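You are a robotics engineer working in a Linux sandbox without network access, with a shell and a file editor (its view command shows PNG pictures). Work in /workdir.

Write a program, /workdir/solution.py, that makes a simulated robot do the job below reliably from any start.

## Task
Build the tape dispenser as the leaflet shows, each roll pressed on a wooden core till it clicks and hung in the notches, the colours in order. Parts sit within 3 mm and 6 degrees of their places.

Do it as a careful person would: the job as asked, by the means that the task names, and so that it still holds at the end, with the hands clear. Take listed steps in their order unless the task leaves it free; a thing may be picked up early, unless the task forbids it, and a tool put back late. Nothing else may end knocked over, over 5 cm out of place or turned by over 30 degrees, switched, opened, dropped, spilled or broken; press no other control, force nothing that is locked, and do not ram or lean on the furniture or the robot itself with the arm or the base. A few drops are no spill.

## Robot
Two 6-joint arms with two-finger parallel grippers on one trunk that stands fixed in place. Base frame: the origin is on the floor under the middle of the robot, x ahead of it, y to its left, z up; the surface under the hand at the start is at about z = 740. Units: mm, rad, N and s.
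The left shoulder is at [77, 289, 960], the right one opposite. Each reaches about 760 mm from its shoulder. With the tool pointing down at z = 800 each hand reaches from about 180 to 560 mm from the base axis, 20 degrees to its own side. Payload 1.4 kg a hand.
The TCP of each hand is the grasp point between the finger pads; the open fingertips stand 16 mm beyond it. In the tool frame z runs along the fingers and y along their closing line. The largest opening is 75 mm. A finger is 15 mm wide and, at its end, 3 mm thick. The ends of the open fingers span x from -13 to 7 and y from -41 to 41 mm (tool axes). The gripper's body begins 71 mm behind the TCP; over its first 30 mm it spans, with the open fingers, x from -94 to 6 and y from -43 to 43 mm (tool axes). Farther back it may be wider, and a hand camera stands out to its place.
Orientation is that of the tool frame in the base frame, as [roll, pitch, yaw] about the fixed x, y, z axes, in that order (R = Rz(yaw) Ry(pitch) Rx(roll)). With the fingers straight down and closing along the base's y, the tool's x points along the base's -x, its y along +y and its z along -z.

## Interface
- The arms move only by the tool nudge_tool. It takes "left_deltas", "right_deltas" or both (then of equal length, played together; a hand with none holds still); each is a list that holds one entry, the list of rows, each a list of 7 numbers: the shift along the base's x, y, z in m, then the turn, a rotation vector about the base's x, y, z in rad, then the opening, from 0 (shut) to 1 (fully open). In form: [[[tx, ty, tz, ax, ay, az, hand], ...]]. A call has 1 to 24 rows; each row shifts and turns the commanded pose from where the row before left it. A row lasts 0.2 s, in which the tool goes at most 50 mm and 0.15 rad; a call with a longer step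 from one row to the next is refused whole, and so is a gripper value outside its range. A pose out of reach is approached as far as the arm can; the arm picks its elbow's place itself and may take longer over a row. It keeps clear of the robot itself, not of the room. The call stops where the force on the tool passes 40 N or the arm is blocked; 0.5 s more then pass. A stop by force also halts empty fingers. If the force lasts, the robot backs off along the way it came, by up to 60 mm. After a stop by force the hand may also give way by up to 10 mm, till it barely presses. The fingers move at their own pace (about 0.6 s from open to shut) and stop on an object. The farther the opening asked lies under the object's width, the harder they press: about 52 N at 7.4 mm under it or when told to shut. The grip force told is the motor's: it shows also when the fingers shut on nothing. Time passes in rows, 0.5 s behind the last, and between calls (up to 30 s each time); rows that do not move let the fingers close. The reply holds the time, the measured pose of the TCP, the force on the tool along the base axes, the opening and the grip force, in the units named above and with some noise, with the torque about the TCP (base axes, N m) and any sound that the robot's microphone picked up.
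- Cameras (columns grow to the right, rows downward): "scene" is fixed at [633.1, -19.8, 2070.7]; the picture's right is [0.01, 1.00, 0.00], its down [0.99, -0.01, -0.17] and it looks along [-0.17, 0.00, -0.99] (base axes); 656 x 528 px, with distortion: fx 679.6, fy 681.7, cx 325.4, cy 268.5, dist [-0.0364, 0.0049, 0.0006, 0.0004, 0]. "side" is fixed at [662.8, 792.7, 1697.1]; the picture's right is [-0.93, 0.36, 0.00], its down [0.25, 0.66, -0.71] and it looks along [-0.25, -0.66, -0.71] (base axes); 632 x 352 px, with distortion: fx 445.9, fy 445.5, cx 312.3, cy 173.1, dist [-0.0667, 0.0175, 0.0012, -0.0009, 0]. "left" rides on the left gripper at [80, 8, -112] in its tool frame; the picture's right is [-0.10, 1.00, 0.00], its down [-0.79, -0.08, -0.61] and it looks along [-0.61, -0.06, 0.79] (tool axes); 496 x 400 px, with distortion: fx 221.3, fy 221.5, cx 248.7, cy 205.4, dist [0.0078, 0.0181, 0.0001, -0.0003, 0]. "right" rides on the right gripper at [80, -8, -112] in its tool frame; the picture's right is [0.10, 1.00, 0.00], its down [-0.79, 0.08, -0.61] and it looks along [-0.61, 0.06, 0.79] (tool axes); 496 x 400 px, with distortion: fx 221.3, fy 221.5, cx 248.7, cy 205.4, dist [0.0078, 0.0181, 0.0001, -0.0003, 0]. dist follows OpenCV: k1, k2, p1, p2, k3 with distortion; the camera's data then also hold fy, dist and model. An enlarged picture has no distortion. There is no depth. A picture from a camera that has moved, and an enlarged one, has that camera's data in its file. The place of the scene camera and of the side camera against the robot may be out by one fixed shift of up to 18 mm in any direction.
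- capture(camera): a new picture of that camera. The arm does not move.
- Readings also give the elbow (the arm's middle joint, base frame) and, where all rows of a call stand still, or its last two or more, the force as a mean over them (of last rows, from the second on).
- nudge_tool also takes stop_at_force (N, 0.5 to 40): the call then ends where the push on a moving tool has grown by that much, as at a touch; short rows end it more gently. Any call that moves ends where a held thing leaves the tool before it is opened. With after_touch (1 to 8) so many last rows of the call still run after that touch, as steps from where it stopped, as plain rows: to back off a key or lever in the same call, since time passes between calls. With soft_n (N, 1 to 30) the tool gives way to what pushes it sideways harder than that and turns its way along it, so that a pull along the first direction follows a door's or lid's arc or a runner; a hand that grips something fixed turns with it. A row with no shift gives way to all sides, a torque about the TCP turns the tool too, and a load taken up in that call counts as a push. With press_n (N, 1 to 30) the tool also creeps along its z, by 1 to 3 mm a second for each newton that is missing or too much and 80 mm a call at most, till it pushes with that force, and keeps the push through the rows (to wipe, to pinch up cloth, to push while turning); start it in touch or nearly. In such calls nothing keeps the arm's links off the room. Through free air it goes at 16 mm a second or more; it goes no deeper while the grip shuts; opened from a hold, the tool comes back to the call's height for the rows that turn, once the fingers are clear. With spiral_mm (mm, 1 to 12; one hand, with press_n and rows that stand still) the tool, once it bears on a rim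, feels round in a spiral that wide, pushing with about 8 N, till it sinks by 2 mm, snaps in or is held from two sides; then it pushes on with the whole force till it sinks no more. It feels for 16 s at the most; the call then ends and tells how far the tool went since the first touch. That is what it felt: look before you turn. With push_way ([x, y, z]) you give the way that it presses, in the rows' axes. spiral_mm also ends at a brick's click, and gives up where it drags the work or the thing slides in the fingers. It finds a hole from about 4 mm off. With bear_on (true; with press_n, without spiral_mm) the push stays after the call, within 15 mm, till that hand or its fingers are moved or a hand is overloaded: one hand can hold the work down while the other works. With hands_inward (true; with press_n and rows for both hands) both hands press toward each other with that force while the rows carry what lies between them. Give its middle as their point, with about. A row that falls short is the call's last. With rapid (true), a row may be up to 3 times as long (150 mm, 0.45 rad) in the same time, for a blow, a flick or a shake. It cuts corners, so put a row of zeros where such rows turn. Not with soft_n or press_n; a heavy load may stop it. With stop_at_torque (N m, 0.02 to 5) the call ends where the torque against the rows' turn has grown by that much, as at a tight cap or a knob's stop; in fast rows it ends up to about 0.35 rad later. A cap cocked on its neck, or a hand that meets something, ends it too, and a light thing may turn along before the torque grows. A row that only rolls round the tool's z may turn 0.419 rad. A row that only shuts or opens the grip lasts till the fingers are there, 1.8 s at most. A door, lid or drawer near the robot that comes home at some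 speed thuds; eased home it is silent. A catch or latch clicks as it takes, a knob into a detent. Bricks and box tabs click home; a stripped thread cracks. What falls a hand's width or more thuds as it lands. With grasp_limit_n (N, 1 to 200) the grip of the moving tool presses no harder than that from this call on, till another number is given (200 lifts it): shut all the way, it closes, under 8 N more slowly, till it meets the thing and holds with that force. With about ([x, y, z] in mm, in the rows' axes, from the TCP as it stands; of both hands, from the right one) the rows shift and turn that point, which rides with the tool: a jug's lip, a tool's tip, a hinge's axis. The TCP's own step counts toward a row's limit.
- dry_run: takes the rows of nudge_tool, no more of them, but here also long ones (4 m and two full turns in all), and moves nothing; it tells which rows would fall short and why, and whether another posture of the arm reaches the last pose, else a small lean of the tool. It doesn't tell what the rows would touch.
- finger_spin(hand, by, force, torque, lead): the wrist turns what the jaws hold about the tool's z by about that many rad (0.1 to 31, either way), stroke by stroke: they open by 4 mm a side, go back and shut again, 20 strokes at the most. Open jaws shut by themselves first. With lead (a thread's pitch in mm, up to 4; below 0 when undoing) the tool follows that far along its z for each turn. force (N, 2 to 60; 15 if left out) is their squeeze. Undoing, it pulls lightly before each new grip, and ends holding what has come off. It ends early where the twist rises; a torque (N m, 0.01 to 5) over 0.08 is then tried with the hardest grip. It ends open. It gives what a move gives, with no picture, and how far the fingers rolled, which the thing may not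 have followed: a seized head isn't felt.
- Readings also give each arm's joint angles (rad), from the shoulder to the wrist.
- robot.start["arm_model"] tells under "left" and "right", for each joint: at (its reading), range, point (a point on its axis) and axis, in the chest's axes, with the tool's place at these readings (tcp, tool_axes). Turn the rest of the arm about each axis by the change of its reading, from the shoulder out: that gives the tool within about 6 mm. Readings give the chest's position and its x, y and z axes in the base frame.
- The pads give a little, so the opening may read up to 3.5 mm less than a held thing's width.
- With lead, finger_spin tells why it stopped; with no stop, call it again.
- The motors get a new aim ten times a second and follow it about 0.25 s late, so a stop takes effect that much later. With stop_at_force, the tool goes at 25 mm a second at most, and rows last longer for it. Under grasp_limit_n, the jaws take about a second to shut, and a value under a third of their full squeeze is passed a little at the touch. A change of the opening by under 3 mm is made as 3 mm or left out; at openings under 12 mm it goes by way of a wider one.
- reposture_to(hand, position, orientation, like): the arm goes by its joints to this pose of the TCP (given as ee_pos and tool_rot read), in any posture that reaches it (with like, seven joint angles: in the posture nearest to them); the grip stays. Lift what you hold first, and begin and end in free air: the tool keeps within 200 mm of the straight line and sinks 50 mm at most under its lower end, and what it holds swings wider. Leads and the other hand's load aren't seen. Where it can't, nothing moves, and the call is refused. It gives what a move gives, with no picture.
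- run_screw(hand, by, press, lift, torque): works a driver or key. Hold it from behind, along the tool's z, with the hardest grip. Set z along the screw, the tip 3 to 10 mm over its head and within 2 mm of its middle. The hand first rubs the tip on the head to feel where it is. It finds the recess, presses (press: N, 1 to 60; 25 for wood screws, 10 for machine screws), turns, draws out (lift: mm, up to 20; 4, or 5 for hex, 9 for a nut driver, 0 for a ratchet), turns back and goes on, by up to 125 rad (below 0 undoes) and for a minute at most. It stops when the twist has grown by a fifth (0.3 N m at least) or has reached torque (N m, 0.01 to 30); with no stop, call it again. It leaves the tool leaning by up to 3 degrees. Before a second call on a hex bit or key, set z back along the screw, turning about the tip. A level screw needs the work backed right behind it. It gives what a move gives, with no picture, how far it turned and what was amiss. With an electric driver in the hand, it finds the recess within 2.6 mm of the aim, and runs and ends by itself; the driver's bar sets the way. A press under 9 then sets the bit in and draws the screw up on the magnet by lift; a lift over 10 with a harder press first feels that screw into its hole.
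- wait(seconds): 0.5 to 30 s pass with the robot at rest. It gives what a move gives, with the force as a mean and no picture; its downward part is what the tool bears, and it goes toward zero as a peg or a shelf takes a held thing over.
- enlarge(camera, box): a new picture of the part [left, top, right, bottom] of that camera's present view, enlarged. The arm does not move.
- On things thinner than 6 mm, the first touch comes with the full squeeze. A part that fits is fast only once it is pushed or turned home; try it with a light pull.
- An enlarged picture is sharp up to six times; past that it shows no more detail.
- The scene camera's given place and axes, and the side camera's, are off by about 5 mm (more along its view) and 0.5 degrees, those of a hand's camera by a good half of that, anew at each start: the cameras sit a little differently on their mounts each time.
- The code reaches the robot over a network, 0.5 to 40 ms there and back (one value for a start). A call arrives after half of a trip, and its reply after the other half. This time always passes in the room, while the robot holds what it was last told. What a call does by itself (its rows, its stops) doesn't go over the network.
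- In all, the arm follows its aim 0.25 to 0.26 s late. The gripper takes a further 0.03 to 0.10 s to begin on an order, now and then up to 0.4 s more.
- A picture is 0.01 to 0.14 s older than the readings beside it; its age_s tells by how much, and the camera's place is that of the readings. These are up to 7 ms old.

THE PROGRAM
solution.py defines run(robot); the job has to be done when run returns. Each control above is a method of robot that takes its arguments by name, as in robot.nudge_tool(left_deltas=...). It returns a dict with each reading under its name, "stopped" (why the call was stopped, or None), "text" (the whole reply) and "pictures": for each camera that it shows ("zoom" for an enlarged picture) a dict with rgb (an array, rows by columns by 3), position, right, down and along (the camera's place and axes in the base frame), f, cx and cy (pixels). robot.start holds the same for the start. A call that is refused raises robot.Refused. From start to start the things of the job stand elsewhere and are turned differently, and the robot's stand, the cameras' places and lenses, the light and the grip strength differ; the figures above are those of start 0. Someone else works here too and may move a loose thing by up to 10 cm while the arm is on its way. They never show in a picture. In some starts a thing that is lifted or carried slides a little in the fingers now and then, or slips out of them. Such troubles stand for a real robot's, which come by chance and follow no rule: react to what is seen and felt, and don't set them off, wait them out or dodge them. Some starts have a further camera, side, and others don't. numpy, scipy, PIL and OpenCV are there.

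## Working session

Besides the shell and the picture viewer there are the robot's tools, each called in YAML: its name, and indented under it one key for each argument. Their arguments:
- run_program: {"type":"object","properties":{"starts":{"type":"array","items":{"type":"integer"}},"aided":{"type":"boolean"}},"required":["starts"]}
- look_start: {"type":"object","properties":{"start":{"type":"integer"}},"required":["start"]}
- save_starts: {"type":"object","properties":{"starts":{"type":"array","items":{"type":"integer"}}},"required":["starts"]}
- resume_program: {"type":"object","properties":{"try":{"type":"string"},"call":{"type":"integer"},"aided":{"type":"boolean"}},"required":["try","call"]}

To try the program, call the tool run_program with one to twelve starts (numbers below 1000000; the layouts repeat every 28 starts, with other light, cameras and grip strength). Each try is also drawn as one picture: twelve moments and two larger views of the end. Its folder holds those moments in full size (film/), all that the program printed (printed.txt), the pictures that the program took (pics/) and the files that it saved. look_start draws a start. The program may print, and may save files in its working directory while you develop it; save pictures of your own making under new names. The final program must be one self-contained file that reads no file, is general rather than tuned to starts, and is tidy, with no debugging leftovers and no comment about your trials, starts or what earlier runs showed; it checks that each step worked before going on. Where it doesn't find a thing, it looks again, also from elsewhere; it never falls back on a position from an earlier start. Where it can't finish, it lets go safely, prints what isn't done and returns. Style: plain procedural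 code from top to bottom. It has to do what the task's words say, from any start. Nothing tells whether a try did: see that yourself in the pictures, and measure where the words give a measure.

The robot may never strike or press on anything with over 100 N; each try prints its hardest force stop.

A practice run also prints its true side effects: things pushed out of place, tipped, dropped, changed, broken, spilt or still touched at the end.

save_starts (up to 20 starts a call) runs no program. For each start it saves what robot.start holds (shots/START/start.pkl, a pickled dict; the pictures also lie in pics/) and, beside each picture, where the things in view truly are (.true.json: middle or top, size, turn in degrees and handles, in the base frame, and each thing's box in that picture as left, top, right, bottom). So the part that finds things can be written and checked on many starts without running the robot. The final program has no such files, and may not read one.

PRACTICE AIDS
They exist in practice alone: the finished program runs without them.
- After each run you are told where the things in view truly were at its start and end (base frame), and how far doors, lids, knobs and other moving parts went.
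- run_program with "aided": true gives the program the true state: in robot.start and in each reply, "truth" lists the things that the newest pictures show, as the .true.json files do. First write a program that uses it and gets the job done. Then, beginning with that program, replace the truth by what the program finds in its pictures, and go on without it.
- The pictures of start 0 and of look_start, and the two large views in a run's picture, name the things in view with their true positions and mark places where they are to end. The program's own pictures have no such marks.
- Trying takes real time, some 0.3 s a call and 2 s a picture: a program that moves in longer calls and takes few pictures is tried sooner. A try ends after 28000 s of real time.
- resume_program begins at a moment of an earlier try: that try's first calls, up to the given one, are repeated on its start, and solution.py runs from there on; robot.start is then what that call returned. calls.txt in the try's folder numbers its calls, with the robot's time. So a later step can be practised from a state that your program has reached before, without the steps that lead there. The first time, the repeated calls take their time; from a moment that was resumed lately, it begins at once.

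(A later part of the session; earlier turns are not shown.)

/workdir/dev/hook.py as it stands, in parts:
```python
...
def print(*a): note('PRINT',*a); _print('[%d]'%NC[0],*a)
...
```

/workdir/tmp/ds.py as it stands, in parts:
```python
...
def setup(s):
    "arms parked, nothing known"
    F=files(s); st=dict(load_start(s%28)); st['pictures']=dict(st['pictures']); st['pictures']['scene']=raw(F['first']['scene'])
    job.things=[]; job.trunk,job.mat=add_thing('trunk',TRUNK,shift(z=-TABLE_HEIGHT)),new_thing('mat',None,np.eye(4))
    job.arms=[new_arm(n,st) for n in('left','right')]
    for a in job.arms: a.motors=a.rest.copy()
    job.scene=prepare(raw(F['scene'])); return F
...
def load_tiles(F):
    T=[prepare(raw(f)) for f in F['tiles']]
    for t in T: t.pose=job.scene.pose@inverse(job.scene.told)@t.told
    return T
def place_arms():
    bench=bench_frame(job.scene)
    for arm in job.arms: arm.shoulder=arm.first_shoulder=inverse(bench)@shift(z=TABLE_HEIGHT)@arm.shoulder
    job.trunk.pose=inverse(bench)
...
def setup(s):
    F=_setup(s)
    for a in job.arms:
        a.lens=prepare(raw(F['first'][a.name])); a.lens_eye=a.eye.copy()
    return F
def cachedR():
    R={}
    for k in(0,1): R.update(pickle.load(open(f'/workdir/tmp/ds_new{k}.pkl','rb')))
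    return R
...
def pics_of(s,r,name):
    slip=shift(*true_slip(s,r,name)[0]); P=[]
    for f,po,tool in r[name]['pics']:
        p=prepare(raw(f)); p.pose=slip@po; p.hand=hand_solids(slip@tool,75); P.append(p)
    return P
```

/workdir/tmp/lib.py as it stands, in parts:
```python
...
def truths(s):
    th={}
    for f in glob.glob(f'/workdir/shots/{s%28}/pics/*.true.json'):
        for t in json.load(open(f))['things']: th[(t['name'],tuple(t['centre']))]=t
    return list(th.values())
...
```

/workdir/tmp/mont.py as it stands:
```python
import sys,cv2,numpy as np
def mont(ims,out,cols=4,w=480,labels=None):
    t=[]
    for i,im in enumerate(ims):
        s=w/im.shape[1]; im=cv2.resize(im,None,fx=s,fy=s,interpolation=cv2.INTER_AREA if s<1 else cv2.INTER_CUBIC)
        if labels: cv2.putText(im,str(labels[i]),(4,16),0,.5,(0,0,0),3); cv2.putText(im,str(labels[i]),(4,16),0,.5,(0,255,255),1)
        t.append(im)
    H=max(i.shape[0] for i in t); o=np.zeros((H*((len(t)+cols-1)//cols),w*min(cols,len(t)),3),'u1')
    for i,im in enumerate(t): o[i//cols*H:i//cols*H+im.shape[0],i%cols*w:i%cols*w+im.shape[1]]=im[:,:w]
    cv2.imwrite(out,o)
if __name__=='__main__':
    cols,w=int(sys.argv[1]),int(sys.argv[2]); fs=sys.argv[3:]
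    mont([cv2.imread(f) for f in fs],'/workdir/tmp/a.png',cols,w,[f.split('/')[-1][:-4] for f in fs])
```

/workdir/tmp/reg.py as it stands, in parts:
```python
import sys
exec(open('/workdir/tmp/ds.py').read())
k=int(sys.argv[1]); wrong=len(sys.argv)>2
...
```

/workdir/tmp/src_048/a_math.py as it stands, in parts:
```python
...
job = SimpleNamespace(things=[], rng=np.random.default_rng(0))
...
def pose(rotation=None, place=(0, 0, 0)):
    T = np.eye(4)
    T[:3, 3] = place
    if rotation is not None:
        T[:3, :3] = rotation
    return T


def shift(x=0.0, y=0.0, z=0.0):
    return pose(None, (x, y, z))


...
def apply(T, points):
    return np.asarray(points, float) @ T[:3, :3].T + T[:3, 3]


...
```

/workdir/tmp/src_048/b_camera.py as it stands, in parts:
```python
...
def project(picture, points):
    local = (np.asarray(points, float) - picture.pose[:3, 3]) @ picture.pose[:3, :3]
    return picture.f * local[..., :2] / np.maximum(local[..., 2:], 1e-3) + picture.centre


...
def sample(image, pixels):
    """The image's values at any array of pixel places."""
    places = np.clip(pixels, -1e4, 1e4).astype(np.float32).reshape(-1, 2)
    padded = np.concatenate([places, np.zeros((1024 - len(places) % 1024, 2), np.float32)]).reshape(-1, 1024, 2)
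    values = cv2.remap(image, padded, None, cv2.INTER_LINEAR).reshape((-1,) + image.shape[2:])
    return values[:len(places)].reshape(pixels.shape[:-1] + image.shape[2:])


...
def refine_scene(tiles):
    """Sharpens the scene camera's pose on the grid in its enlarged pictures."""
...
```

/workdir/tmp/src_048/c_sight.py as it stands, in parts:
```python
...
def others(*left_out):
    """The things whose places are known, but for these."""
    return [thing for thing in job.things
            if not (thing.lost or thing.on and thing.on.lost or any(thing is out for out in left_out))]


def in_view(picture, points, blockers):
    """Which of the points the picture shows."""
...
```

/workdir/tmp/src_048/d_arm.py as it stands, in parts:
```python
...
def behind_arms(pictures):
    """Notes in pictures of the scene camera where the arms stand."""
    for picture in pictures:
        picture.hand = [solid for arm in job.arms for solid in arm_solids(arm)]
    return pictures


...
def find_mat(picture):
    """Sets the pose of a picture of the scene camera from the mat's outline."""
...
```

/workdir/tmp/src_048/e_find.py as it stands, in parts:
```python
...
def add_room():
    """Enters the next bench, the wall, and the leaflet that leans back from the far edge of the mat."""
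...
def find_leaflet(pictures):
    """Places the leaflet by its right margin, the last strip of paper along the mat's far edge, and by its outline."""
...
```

```bash
cd /workdir; ls runs/049_start1045; ls runs/049_start1045/film | head -20
```

```text
calls.txt
film
film.png
pics
printed.txt
solution.py
00_0s.png
01_53s.png
02_81s.png
03_125s.png
04_212s.png
05_297s.png
06_369s.png
07_515s.png
08_714s.png
09_930s.png
10_1038s.png
11_1190s.png
```

View /workdir/runs/049_start1045/film.png

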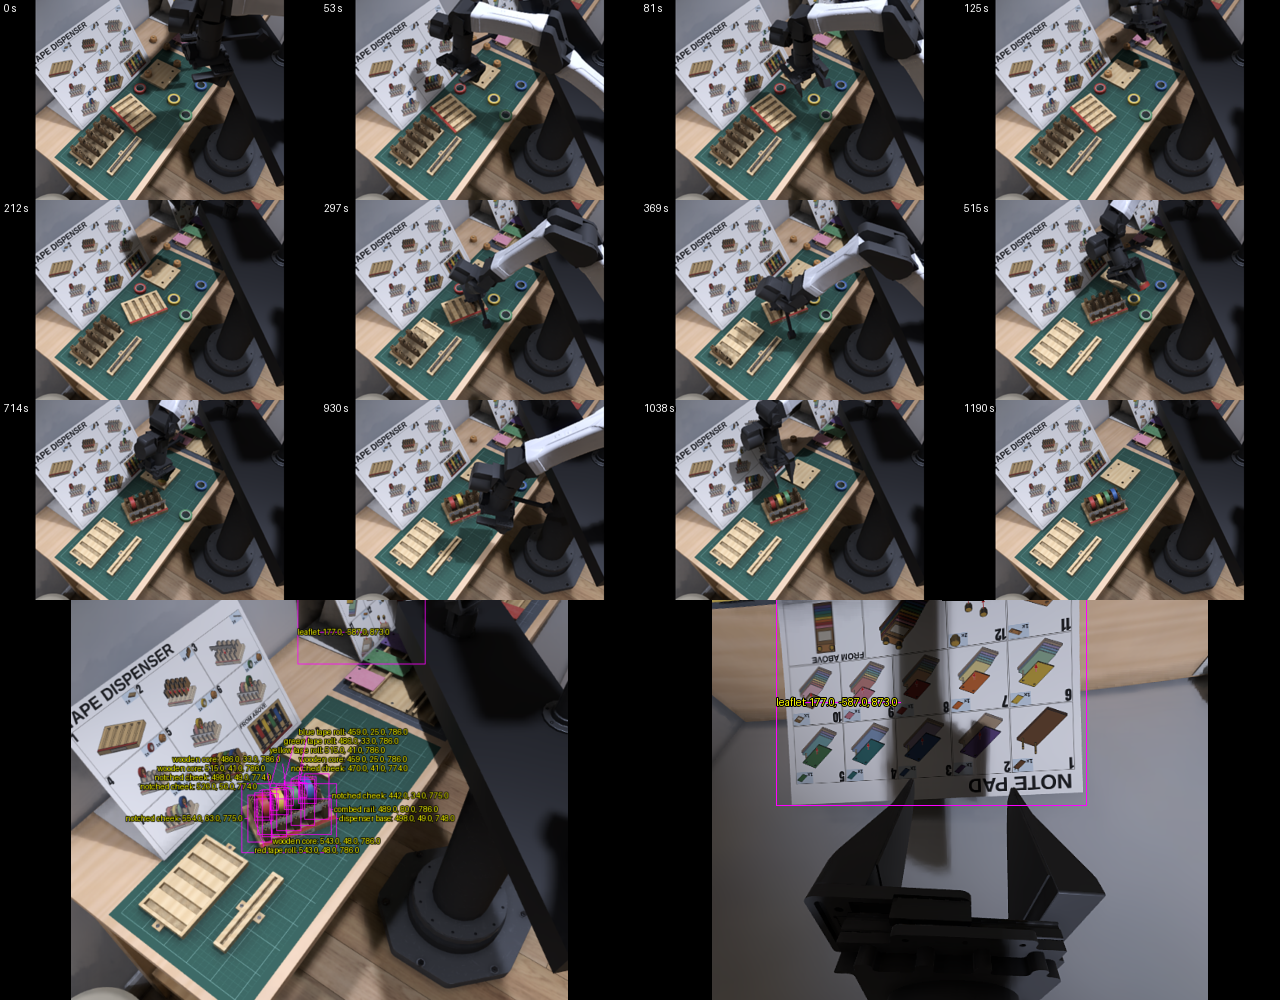

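```bash
cd /workdir
cat > tmp/tol.py <<'EOF'
import numpy as np
# base(x,y,yaw); cheeks; rail; rolls red..blue, as reported at the end of run 049
D={1036:((426,-74,-136),[(467,-34,-136),(446,-54,-137),(425,-74,-137),(404,-94,-136),(383,-113,-136)],(403,-50,-137),[(464,-53,133),(444,-73,-47),(422,-93,133),(401,-113,134)]),
1037:((490,-151,-135),[(531,-110,-134),(510,-130,-134),(490,-151,-134),(470,-172,-135),(450,-192,-134)],(467,-128,-135),[(529,-129,135),(508,-149,-44),(489,-169,136),(468,-190,135)]),
1038:((470,-50,-135),[(510,-9,-135),(490,-29,-134),(470,-50,-135),(450,-70,-134),(430,-91,-135)],(447,-27,-134),[(509,-27,136),(488,-48,-43),(469,-69,136),(448,-89,136)]),
1039:((485,-122,-138),[(528,-82,-138),(506,-102,-138),(485,-122,-138),(464,-141,-138),(442,-160,-138)],(463,-97,-138),[(525,-101,-48),(504,-120,132),(482,-140,132),(461,-159,131)]),
1040:((461,-60,-135),[(502,-19,-135),(482,-40,-135),(461,-60,-135),(440,-80,-135),(420,-100,-135)],(438,-36,-135),[(501,-38,135),(479,-58,134),(459,-78,134),(438,-99,134)]),
1041:((496,-88,-146),[(544,-55,-146),(520,-71,-146),(497,-88,-146),(473,-104,-146),(449,-120,-146)],(478,-60,-146),[(538,-73,-57),(515,-89,-55),(491,-106,123),(467,-122,124)]),
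1042:((504,-60,-90),[(504,-2,-90),(504,-31,-90),(504,-60,-90),(504,-89,-90),(504,-118,-90)],(471,-60,-90),[(516,-17,0),(516,-46,-179),(516,-74,180),(516,-103,0)]),
1043:((436,92,-36),[(389,125,-36),(412,108,-36),(436,92,-36),(459,74,-36),(482,57,-36)],(416,65,-36),[(408,127,54),(432,110,54),(455,93,54),(478,75,-126)]),
1044:((483,-88,-135),[(524,-47,-135),(504,-68,-135),(483,-88,-135),(463,-108,-135),(442,-129,-135)],(460,-65,-135),[(522,-66,135),(501,-86,-45),(481,-107,135),(461,-128,135)]),
1045:((498,49,-165),[(554,63,-165),(526,56,-165),(498,49,-165),(470,41,-165),(442,34,-165)],(489,80,-165),[(543,48,105),(515,41,-75),(486,33,105),(459,25,-75)]),
1046:((519,19,-95),[(525,77,-95),(522,48,-95),(520,19,-95),(517,-9,-95),(515,-39,-96)],(487,22,-95),[(535,61,175),(533,33,176),(531,4,175),(528,-26,173)]),
1047:((477,85,-125),[(510,133,-125),(493,109,-125),(477,85,-125),(460,61,-125),(443,38,-125)],(450,104,-125),[(511,113,-35),(494,90,-35),(478,66,-35),(462,42,145)])}
goal=np.array([(x,0) for x in(-58,-29,0,29,58)]+[(0,-33)]+[(x,12) for x in(-43.5,-14.5,14.5,43.5)])
for s,(b,c,r,t) in D.items():
    P=np.array(c+[r]+t,float); a=np.radians(b[2]); R=np.array([[np.cos(a),-np.sin(a)],[np.sin(a),np.cos(a)]])
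    e=np.linalg.norm((P[:,:2]-b[:2])@R-goal,axis=1); d=P[:,2]-b[2]; d[6:]=d[6:]%180-90
    print(s,'worst %.1f mm'%e.max(),'%.0f deg'%np.abs(d).max())
EOF
python tmp/tol.py; cmp solution.py runs/049_start1045/solution.py && echo same; cat runs/049_start10*/printed.txt | sort | uniq -c; grep -n -i -E "debug|truth|open\(|pickle|imwrite|start [0-9]|run [0-9]|TODO" solution.py; grep -n "print(" solution.py; grep -n "#" solution.py
```

```text
1036 worst 2.1 mm 1 deg
1037 worst 1.1 mm 1 deg
1038 worst 1.0 mm 2 deg
1039 worst 1.2 mm 1 deg
1040 worst 1.0 mm 1 deg
1041 worst 1.2 mm 1 deg
1042 worst 0.5 mm 1 deg
1043 worst 1.3 mm 0 deg
1044 worst 0.8 mm 0 deg
1045 worst 1.3 mm 0 deg
1046 worst 1.4 mm 2 deg
1047 worst 1.1 mm 0 deg
same
      1 mishap: the base is not where it was
      4 mishap: the core is not where it was
      1 mishap: the green roll is not where it was
      2 mishap: the red roll is not where it was
     12 the dispenser is built
2323:            print('mishap:', trouble)
2335:            print('mishap:', trouble)
2344:        print('nothing is built:', trouble)
2348:    print('not done: ' + ', '.join(step[0] for step in open_steps()) if open_steps() else 'the dispenser is built')
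23:# ---------------------------------------------------------------- poses
98:# ---------------------------------------------------------------- kinematics
152:# ---------------------------------------------------------------- pictures and the mat's grid
325:# ---------------------------------------------------------------- shapes of the parts
327:# How the colour changes on crossing an edge into a part, as weights of red, green and blue.
578:# ---------------------------------------------------------------- finding parts in pictures
580:# Each colour as log(red / green) and log(blue / green), with how far each may stray.
585:EDGE_DOUBT = 0.3  # by how many mm blur may make a whole outline look smaller or larger
748:# ---------------------------------------------------------------- the arms: what is read, and what is true
751:# Per joint: offset of the reading, sag per N m, play under load, play against the last way of turning.
898:# ---------------------------------------------------------------- moving
1022:# ---------------------------------------------------------------- keeping clear
1168:# ---------------------------------------------------------------- finding the mat and calibrating on it
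1263:# ---------------------------------------------------------------- where everything is
1606:# ---------------------------------------------------------------- choosing hands and grips
1862:# ---------------------------------------------------------------- taking, handing over and setting down
1864:# How far, and by what angles, a pose may be off: the camera's without the grid, a held part's in the tool's axes.
2194:# ---------------------------------------------------------------- the job
```

```bash
cd /workdir && sed -n 1,30p solution.py && cat src/h_job.py && python - <<'EOF'
import ast,re
src=open('solution.py').read(); t=ast.parse(src)
names=[n.name for n in t.body if isinstance(n,ast.FunctionDef)]+[x.id for n in t.body if isinstance(n,ast.Assign) for g in n.targets for x in ast.walk(g) if isinstance(x,ast.Name)]+[(a.asname or a.name) for n in t.body if isinstance(n,(ast.Import,ast.ImportFrom)) for a in n.names]
print('unused',[n for n in names if len(re.findall(r'\b'+n+r'\b',src))<2]); print('twice',{n for n in names if names.count(n)>1})
EOF
```

```text
"""Builds the tape dispenser of the leaflet with two soft arms.

All places are kept in the frame of the grid on the cutting mat (x along the bench, y away from the robot, z up,
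mm), which every camera can see. The arms are calibrated against that grid, and each grasp and each fit is
steered by pictures from the hand's own camera.
"""
import itertools
from types import SimpleNamespace

import cv2
import numpy as np
from scipy.ndimage import gaussian_filter1d, maximum_filter1d
from scipy.spatial import ConvexHull
from scipy.spatial.transform import Rotation

job = SimpleNamespace(things=[], rng=np.random.default_rng(0))


class Trouble(Exception):
    """A step that cannot go on as planned."""


# ---------------------------------------------------------------- poses

def turn(vector):
    return cv2.Rodrigues(np.asarray(vector, float))[0]


def rx(angle):
    return turn([angle, 0, 0])
# ---------------------------------------------------------------- the job

EASY = 9.0


def frame_parts():
    """The cheeks and the rail that have yet to be set in, in the order of building, each with its goal."""
    cheeks = [cheek for cheek in job.cheeks if not place_of(cheek, CHEEK.seats)]
    slots = [goal for goal in CHEEK.seats if not any(place_of(cheek, [goal]) for cheek in job.cheeks)]
    return list(zip(cheeks, slots))[::-1] + [(job.rail, goal) for goal in RAIL.seats if not place_of(job.rail, [goal])]


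def hanging_goals(x):
    return [new_goal(job.base, hung(x, height, side, 0.65), 76 - height, 0.1 * (height - 46))
            for height in (46, 48, 50, 52) for side in (1, -1)]


def effort(where):
    """How awkward the building would be with the base at that pose; infinite if the hands cannot do it."""
    kept, parts, total = [(thing, thing.pose) for thing in job.things], frame_parts(), 0.0
    job.base.pose, spool = where, new_thing('roll', SPOOLS['red'], np.eye(4))
    for part, goal in parts:
        total += plan_pick(part, [goal])[0] if np.isfinite(total) else 0
        part.pose = where @ goal.pose
    for x in GAPS[[0, -1]]:
        total += min(plan_placing(arm, spool, grip, hanging_goals(x))[0]
                     for arm in job.arms for grip in spool.shape.grips[-2:])
    for thing, old in kept:
        thing.pose = old
    return total


def place_base():
    """Turns and shifts the base to a free place before the robot if the hands cannot build it where it lies."""
    base = job.base
    for _ in range(4):
        present = np.inf if holder_of(base) else effort(base.pose)
        goals = mat_goals(base, np.radians(np.arange(-45, 46, 15)))[:12] if present > EASY else []
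        for goal in goals:
            goal.cost += effort(goal.pose)
        if all(goal.cost >= present for goal in goals):
            return
        if not holder_of(base) and not plan_pick(base, goals)[1]:
            goals = mat_goals(base, yaw_of(base.pose) * np.array([0.3, 0.5, 0.7]))[:60]
        put_down(base, goals)


def fit_part(part, goal):
    """Sets a cheek into its slot, or the rail into the cheeks."""
    if not holder_of(part) and not any(thing.on is job.base for thing in job.things):
        place_base()
    put_in(part, [goal])


def onto(core_pose):
    """The goal of a roll that is to go onto a core at that pose in the jig."""
    return [new_goal(job.jig, shift(*core_pose[:2, 3], JIG_TOP - CORE_PIN + ROLL_SEAT), 16.5)]


def stand_core(roll):
    """Sees to it that a core stands in the jig, in a hole to which the roll can be brought. Returns that core."""
    standing = [core for core in job.cores if place_of(core, CORE.stores)]
    if standing:
        return min(standing, key=lambda core: plan_pick(roll, onto(place_of(core, CORE.stores).pose))[0])
    holes = [hole for hole in CORE.stores
             if all(distance(thing, apply(job.jig.pose @ hole.pose, ring(22, 15))).min() > 4
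                    for thing in others(job.jig))]
    goals = [new_goal(job.jig, hole.pose, hole.entry, min(plan_pick(roll, onto(hole.pose))[0], 5)) for hole in holes]
    core = min(job.cores, key=lambda core: 0 if holder_of(core)
               else min(plan_pick(core, goals)[0], 20 + plan_pick(core, [])[0]))
    put_in(core, goals)
    return core


def press_roll(roll, colour):
    """Presses a roll onto a core in the jig till it clicks, and lifts the two out."""
    core = stand_core(roll)
    arm, goal = fetch(roll, onto(inverse(job.jig.pose) @ core.pose))
    bring_over(arm, goal)
    track(arm, core, look_at(arm, core, job.jig))
    seat_in(arm, goal, (0.8, 0.8, 1), 5)
    forces = [15, 25, 32, 40, 47, 55]
    while 'snap' not in arm.heard and 'click' not in arm.heard:
        if not forces:
            draw_back(arm, (0, 0, HOVER))
            raise Trouble(f'the {roll.name} does not click onto its core')
        bear_down(arm, goal, forces.pop(0))
    job.things, job.cores = ([thing for thing in things if thing is not core] for things in (job.things, job.cores))
    roll.shape, arm.in_hand = SPOOLS[colour], arm.in_hand @ shift(z=-ROLL_SEAT)
    arm.grip = SimpleNamespace(**{**vars(arm.grip), 'tool': shift(z=ROLL_SEAT) @ arm.grip.tool})
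    set_opening(arm, 0)
    draw_back(arm, (0, 0, HOVER))
    check_hold(arm, look_at(arm, roll), True)


def hang_roll(roll, x):
    """Lowers a roll between two cheeks till its pins are in the notches, and lets it sink home."""
    arm, goal = fetch(roll, hanging_goals(x))
    seat_in(arm, goal, (0.6, 1.2, 0.02), 0)
    let_go(arm, job.base, hung(x, NOTCH_SEAT, np.sign(goal.pose[0, 2])))
    confirm(arm, roll, roll.shape.seats)


def open_steps():
    """The steps of the leaflet that are not done, in order, each as (its name, its function, the arguments)."""
    steps = [(f'setting in a {part.name}', fit_part, (part, goal)) for part, goal in frame_parts()]
    for roll, colour, x in zip(job.rolls, TAPES, GAPS):
        if roll.shape is not SPOOLS[colour]:
            steps.append((f'pressing the {roll.name} onto a core', press_roll, (roll, colour)))
        if not place_of(roll, roll.shape.seats):
            steps.append((f'hanging the {roll.name}', hang_roll, (roll, x)))
    return steps


def build():
    """Does the open steps one by one. It takes stock at the end and after a mishap; after two it takes a fresh grip."""
    mishaps = 0
    for _ in range(40):
        try:
            for arm in job.arms * (mishaps in (2, 4)):
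                put_away(arm)
            if mishaps or not open_steps():
                look_again()
            if not open_steps():
                return
            _, step, arguments = open_steps()[0]
            step(*arguments)
            mishaps = 0
        except Trouble as trouble:
            print('mishap:', trouble)
            mishaps += 1
            if mishaps == 6:
                return


def leave():
    """Frees both hands and takes them clear of the work."""
    for way_out, arm in itertools.product((put_away, lay_down, park), job.arms):
        try:
            way_out(arm)
        except Trouble as trouble:
            print('mishap:', trouble)


def run(robot):
    job.robot = robot
    add_grips()
    try:
        find_everything(robot.start)
    except Trouble as trouble:
        print('nothing is built:', trouble)
        return
    build()
    leave()
    print('not done: ' + ', '.join(step[0] for step in open_steps()) if open_steps() else 'the dispenser is built')
unused []
twice set()
```

```bash
cd /workdir && python - <<'EOF'
import sys,glob,cv2; sys.path.insert(0,'tmp')
from mont import mont
ims=[];lab=[]
for s in range(1036,1048):
    f=sorted(glob.glob(f'runs/049_start{s}/film/*.png'))[-1]; ims.append(cv2.imread(f)); lab.append(s)
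mont(ims,'tmp/a.png',4,440,lab)
EOF
```

```text
(no output)
```

View /workdir/tmp/a.png

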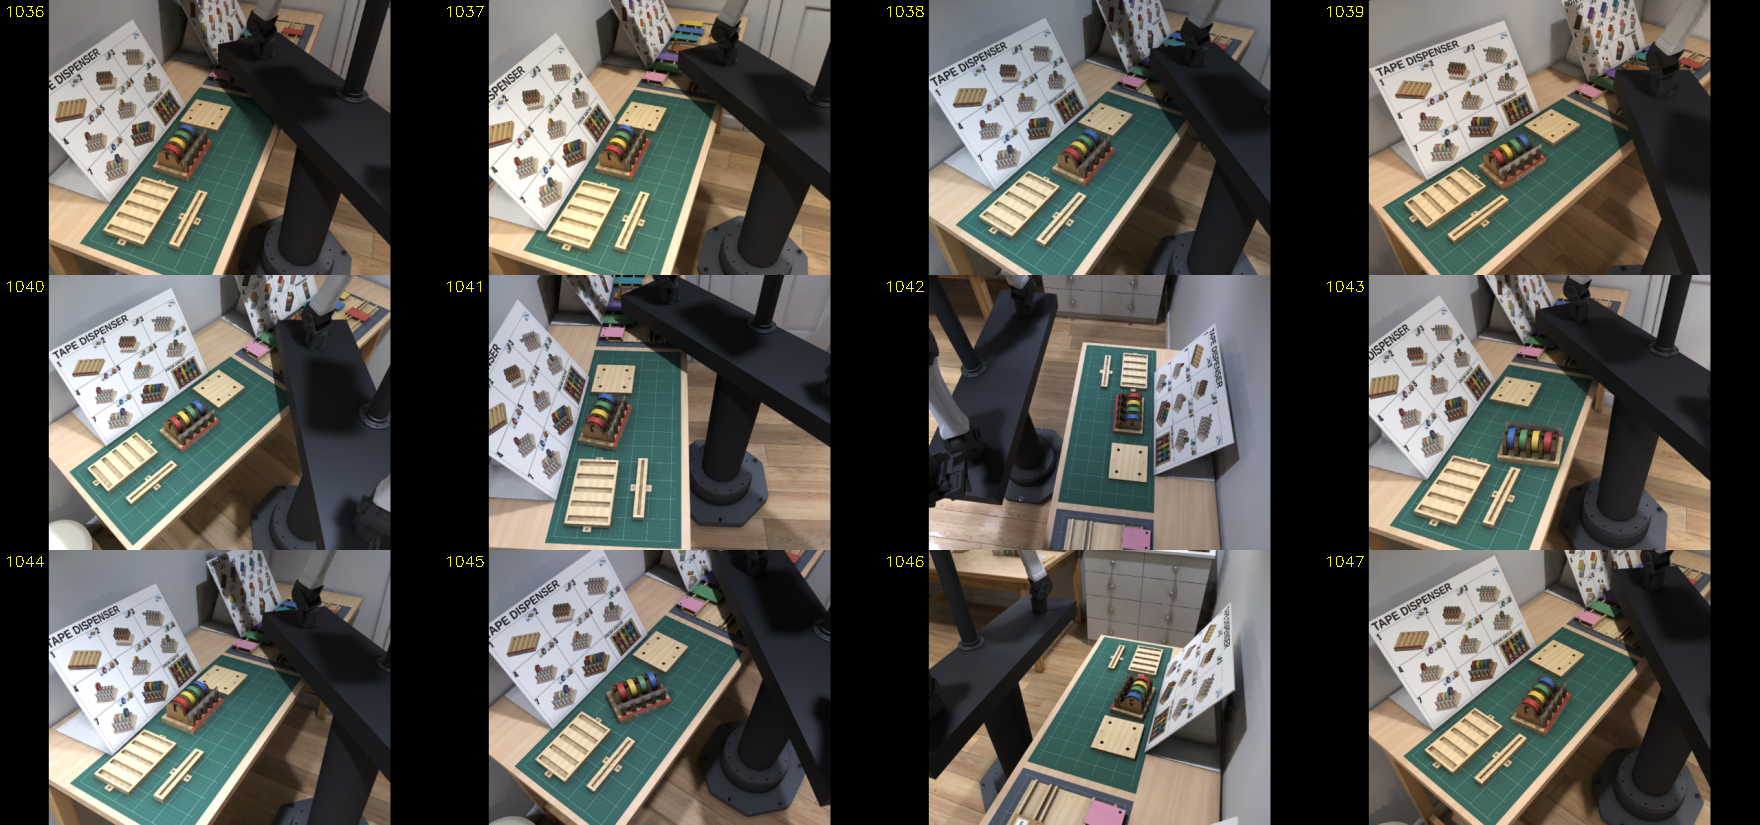

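```bash
cd /workdir && cat tmp/order.py; grep -n "^LEAFLET" -A3 solution.py
```

```text
exec(open('reg3.py').read())
best={}
for s in STARTS:
    if s==1008 or (s%28 in best and best[s%28][0]>1.2): continue
    T,P,true,th=cached(s)
    u,v=np.meshgrid(np.arange(-210,210,1.5),np.arange(300,0,-1.5)); X=apply(true@shift(y=2),np.stack([u,v*146/301,v*263/301],-1).reshape(-1,3))
    cell=X[((u>70)&(v<95)).ravel()]
    for p in T+P+[job.scene]:
        q=in_view(p,cell,others()).mean()**3*np.sqrt(cv2.contourArea(cv2.convexHull(project(p,cell).astype('f4')))/(140*95))
        if q>best.get(s%28,(0,))[0]:
            u2,v2=np.meshgrid(np.arange(60,215,.7),np.arange(105,0,-.7)); Y=apply(true@shift(y=2),np.stack([u2,v2*146/301,v2*263/301],-1).reshape(-1,3))
            best[s%28]=q,np.clip(sample(p.rgb,project(p,Y)).reshape(u2.shape+(3,))[...,::-1],0,255).astype('u1').copy()
ims=[]
for k in range(28):
    im=best[k][1] if k in best else np.zeros_like(next(iter(best.values()))[1]); cv2.putText(im,str(k),(2,20),0,.7,(255,0,255),2); ims.append(im)
cv2.imwrite('a.png',np.vstack([np.hstack(ims[i:i+7]) for i in range(0,28,7)]))
```

```bash
cd /workdir/tmp && export OMP_NUM_THREADS=1 && timeout 500 python order.py 2>&1 | tail -5; ls -la a.png
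```

```text
                       ~~~~~~~~~~~^^^^^^^^^^^
  File "/workdir/src/d_arm.py", line 429, in behind_arms
    picture.hand = [solid for arm in job.arms for solid in arm_solids(arm)]
                                     ^^^^^^^^
AttributeError: 'types.SimpleNamespace' object has no attribute 'arms'
-rw-r--r-- 1 agent agent 1802833 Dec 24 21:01 a.png
```

View /workdir/tmp/a.png

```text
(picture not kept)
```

```bash
cd /workdir && cat > tmp/order2.py <<'EOF'
exec(open('/workdir/tmp/ds.py').read())
R=cachedR(); best={}
u,v=np.meshgrid(np.arange(60,215,.7),np.arange(105,0,-.7)); L=np.stack([u,v*146/301,v*263/301],-1).reshape(-1,3)
for s in R:
    if s%28 in best and best[s%28][0]>1.0: continue
    t=[t for t in truths(s) if t['name']=='leaflet']
    F=setup(s); P=pics_of(s,R[s],'left')+pics_of(s,R[s],'right')
    find_mat(job.scene); T=load_tiles(F); refine_scene(T); place_arms(); add_room(); find_leaflet(behind_arms(T)+P)
    Y=apply(job.leaflet.pose@shift(y=2),L); cell=Y[::37]
    for p in T+P+[job.scene]:
        q=in_view(p,cell,others(job.leaflet)).mean()**3*np.sqrt(cv2.contourArea(cv2.convexHull(project(p,cell).astype('f4')))/(155*105))
        if q>best.get(s%28,(0,))[0]: best[s%28]=q,np.clip(sample(p.rgb,project(p,Y)).reshape(u.shape+(3,))[...,::-1],0,255).astype('u1').copy()
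ims=[]
for k in range(28):
    im=best[k][1] if k in best else np.zeros(u.shape+(3,),'u1'); cv2.putText(im,str(k),(2,20),0,.7,(255,0,255),2); ims.append(im)
cv2.imwrite('/workdir/tmp/order.png',np.vstack([np.hstack(ims[i:i+7]) for i in range(0,28,7)]))
EOF
OMP_NUM_THREADS=1 timeout 570 python tmp/order2.py 2>&1 | tail -5; ls -la tmp/order.png
```

```text
-rw-r--r-- 1 agent agent 1711376 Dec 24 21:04 tmp/order.png
```

View /workdir/tmp/order.png

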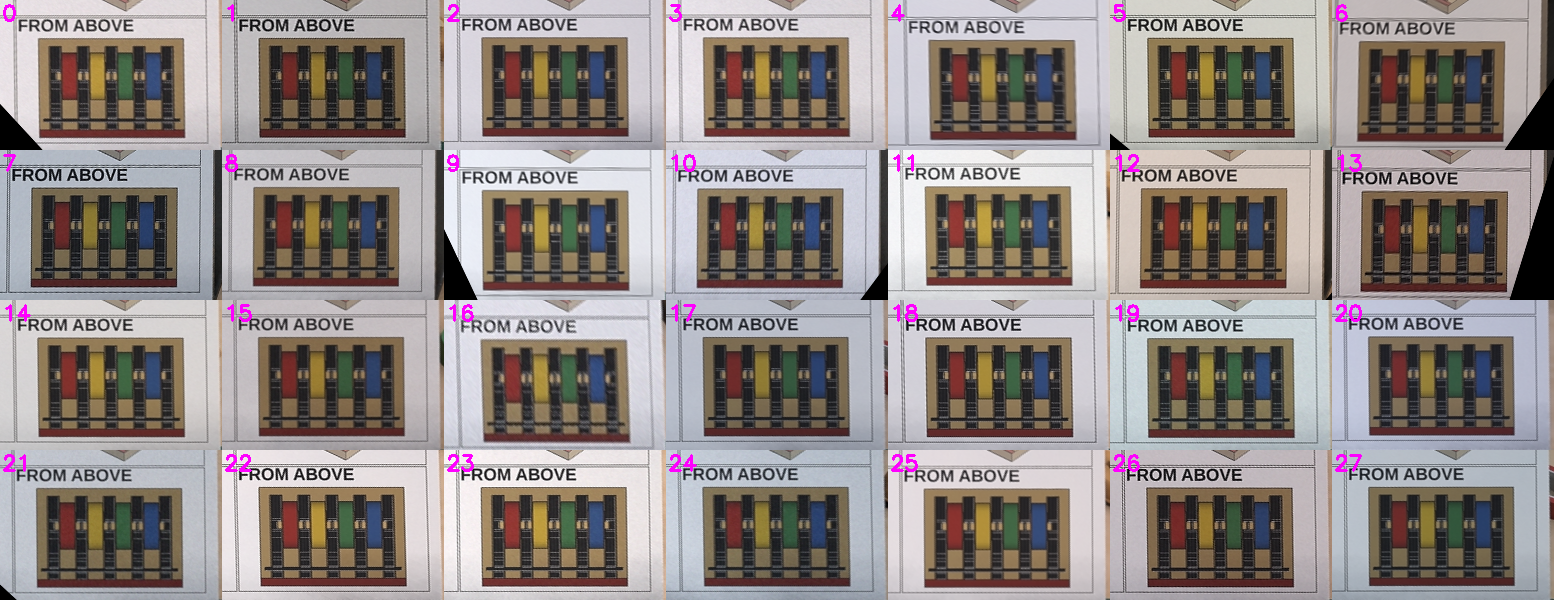

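```bash
cd /workdir && cmp solution.py runs/049_start1047/solution.py && echo "solution.py is the tested file"
```

```text
solution.py is the tested file
```

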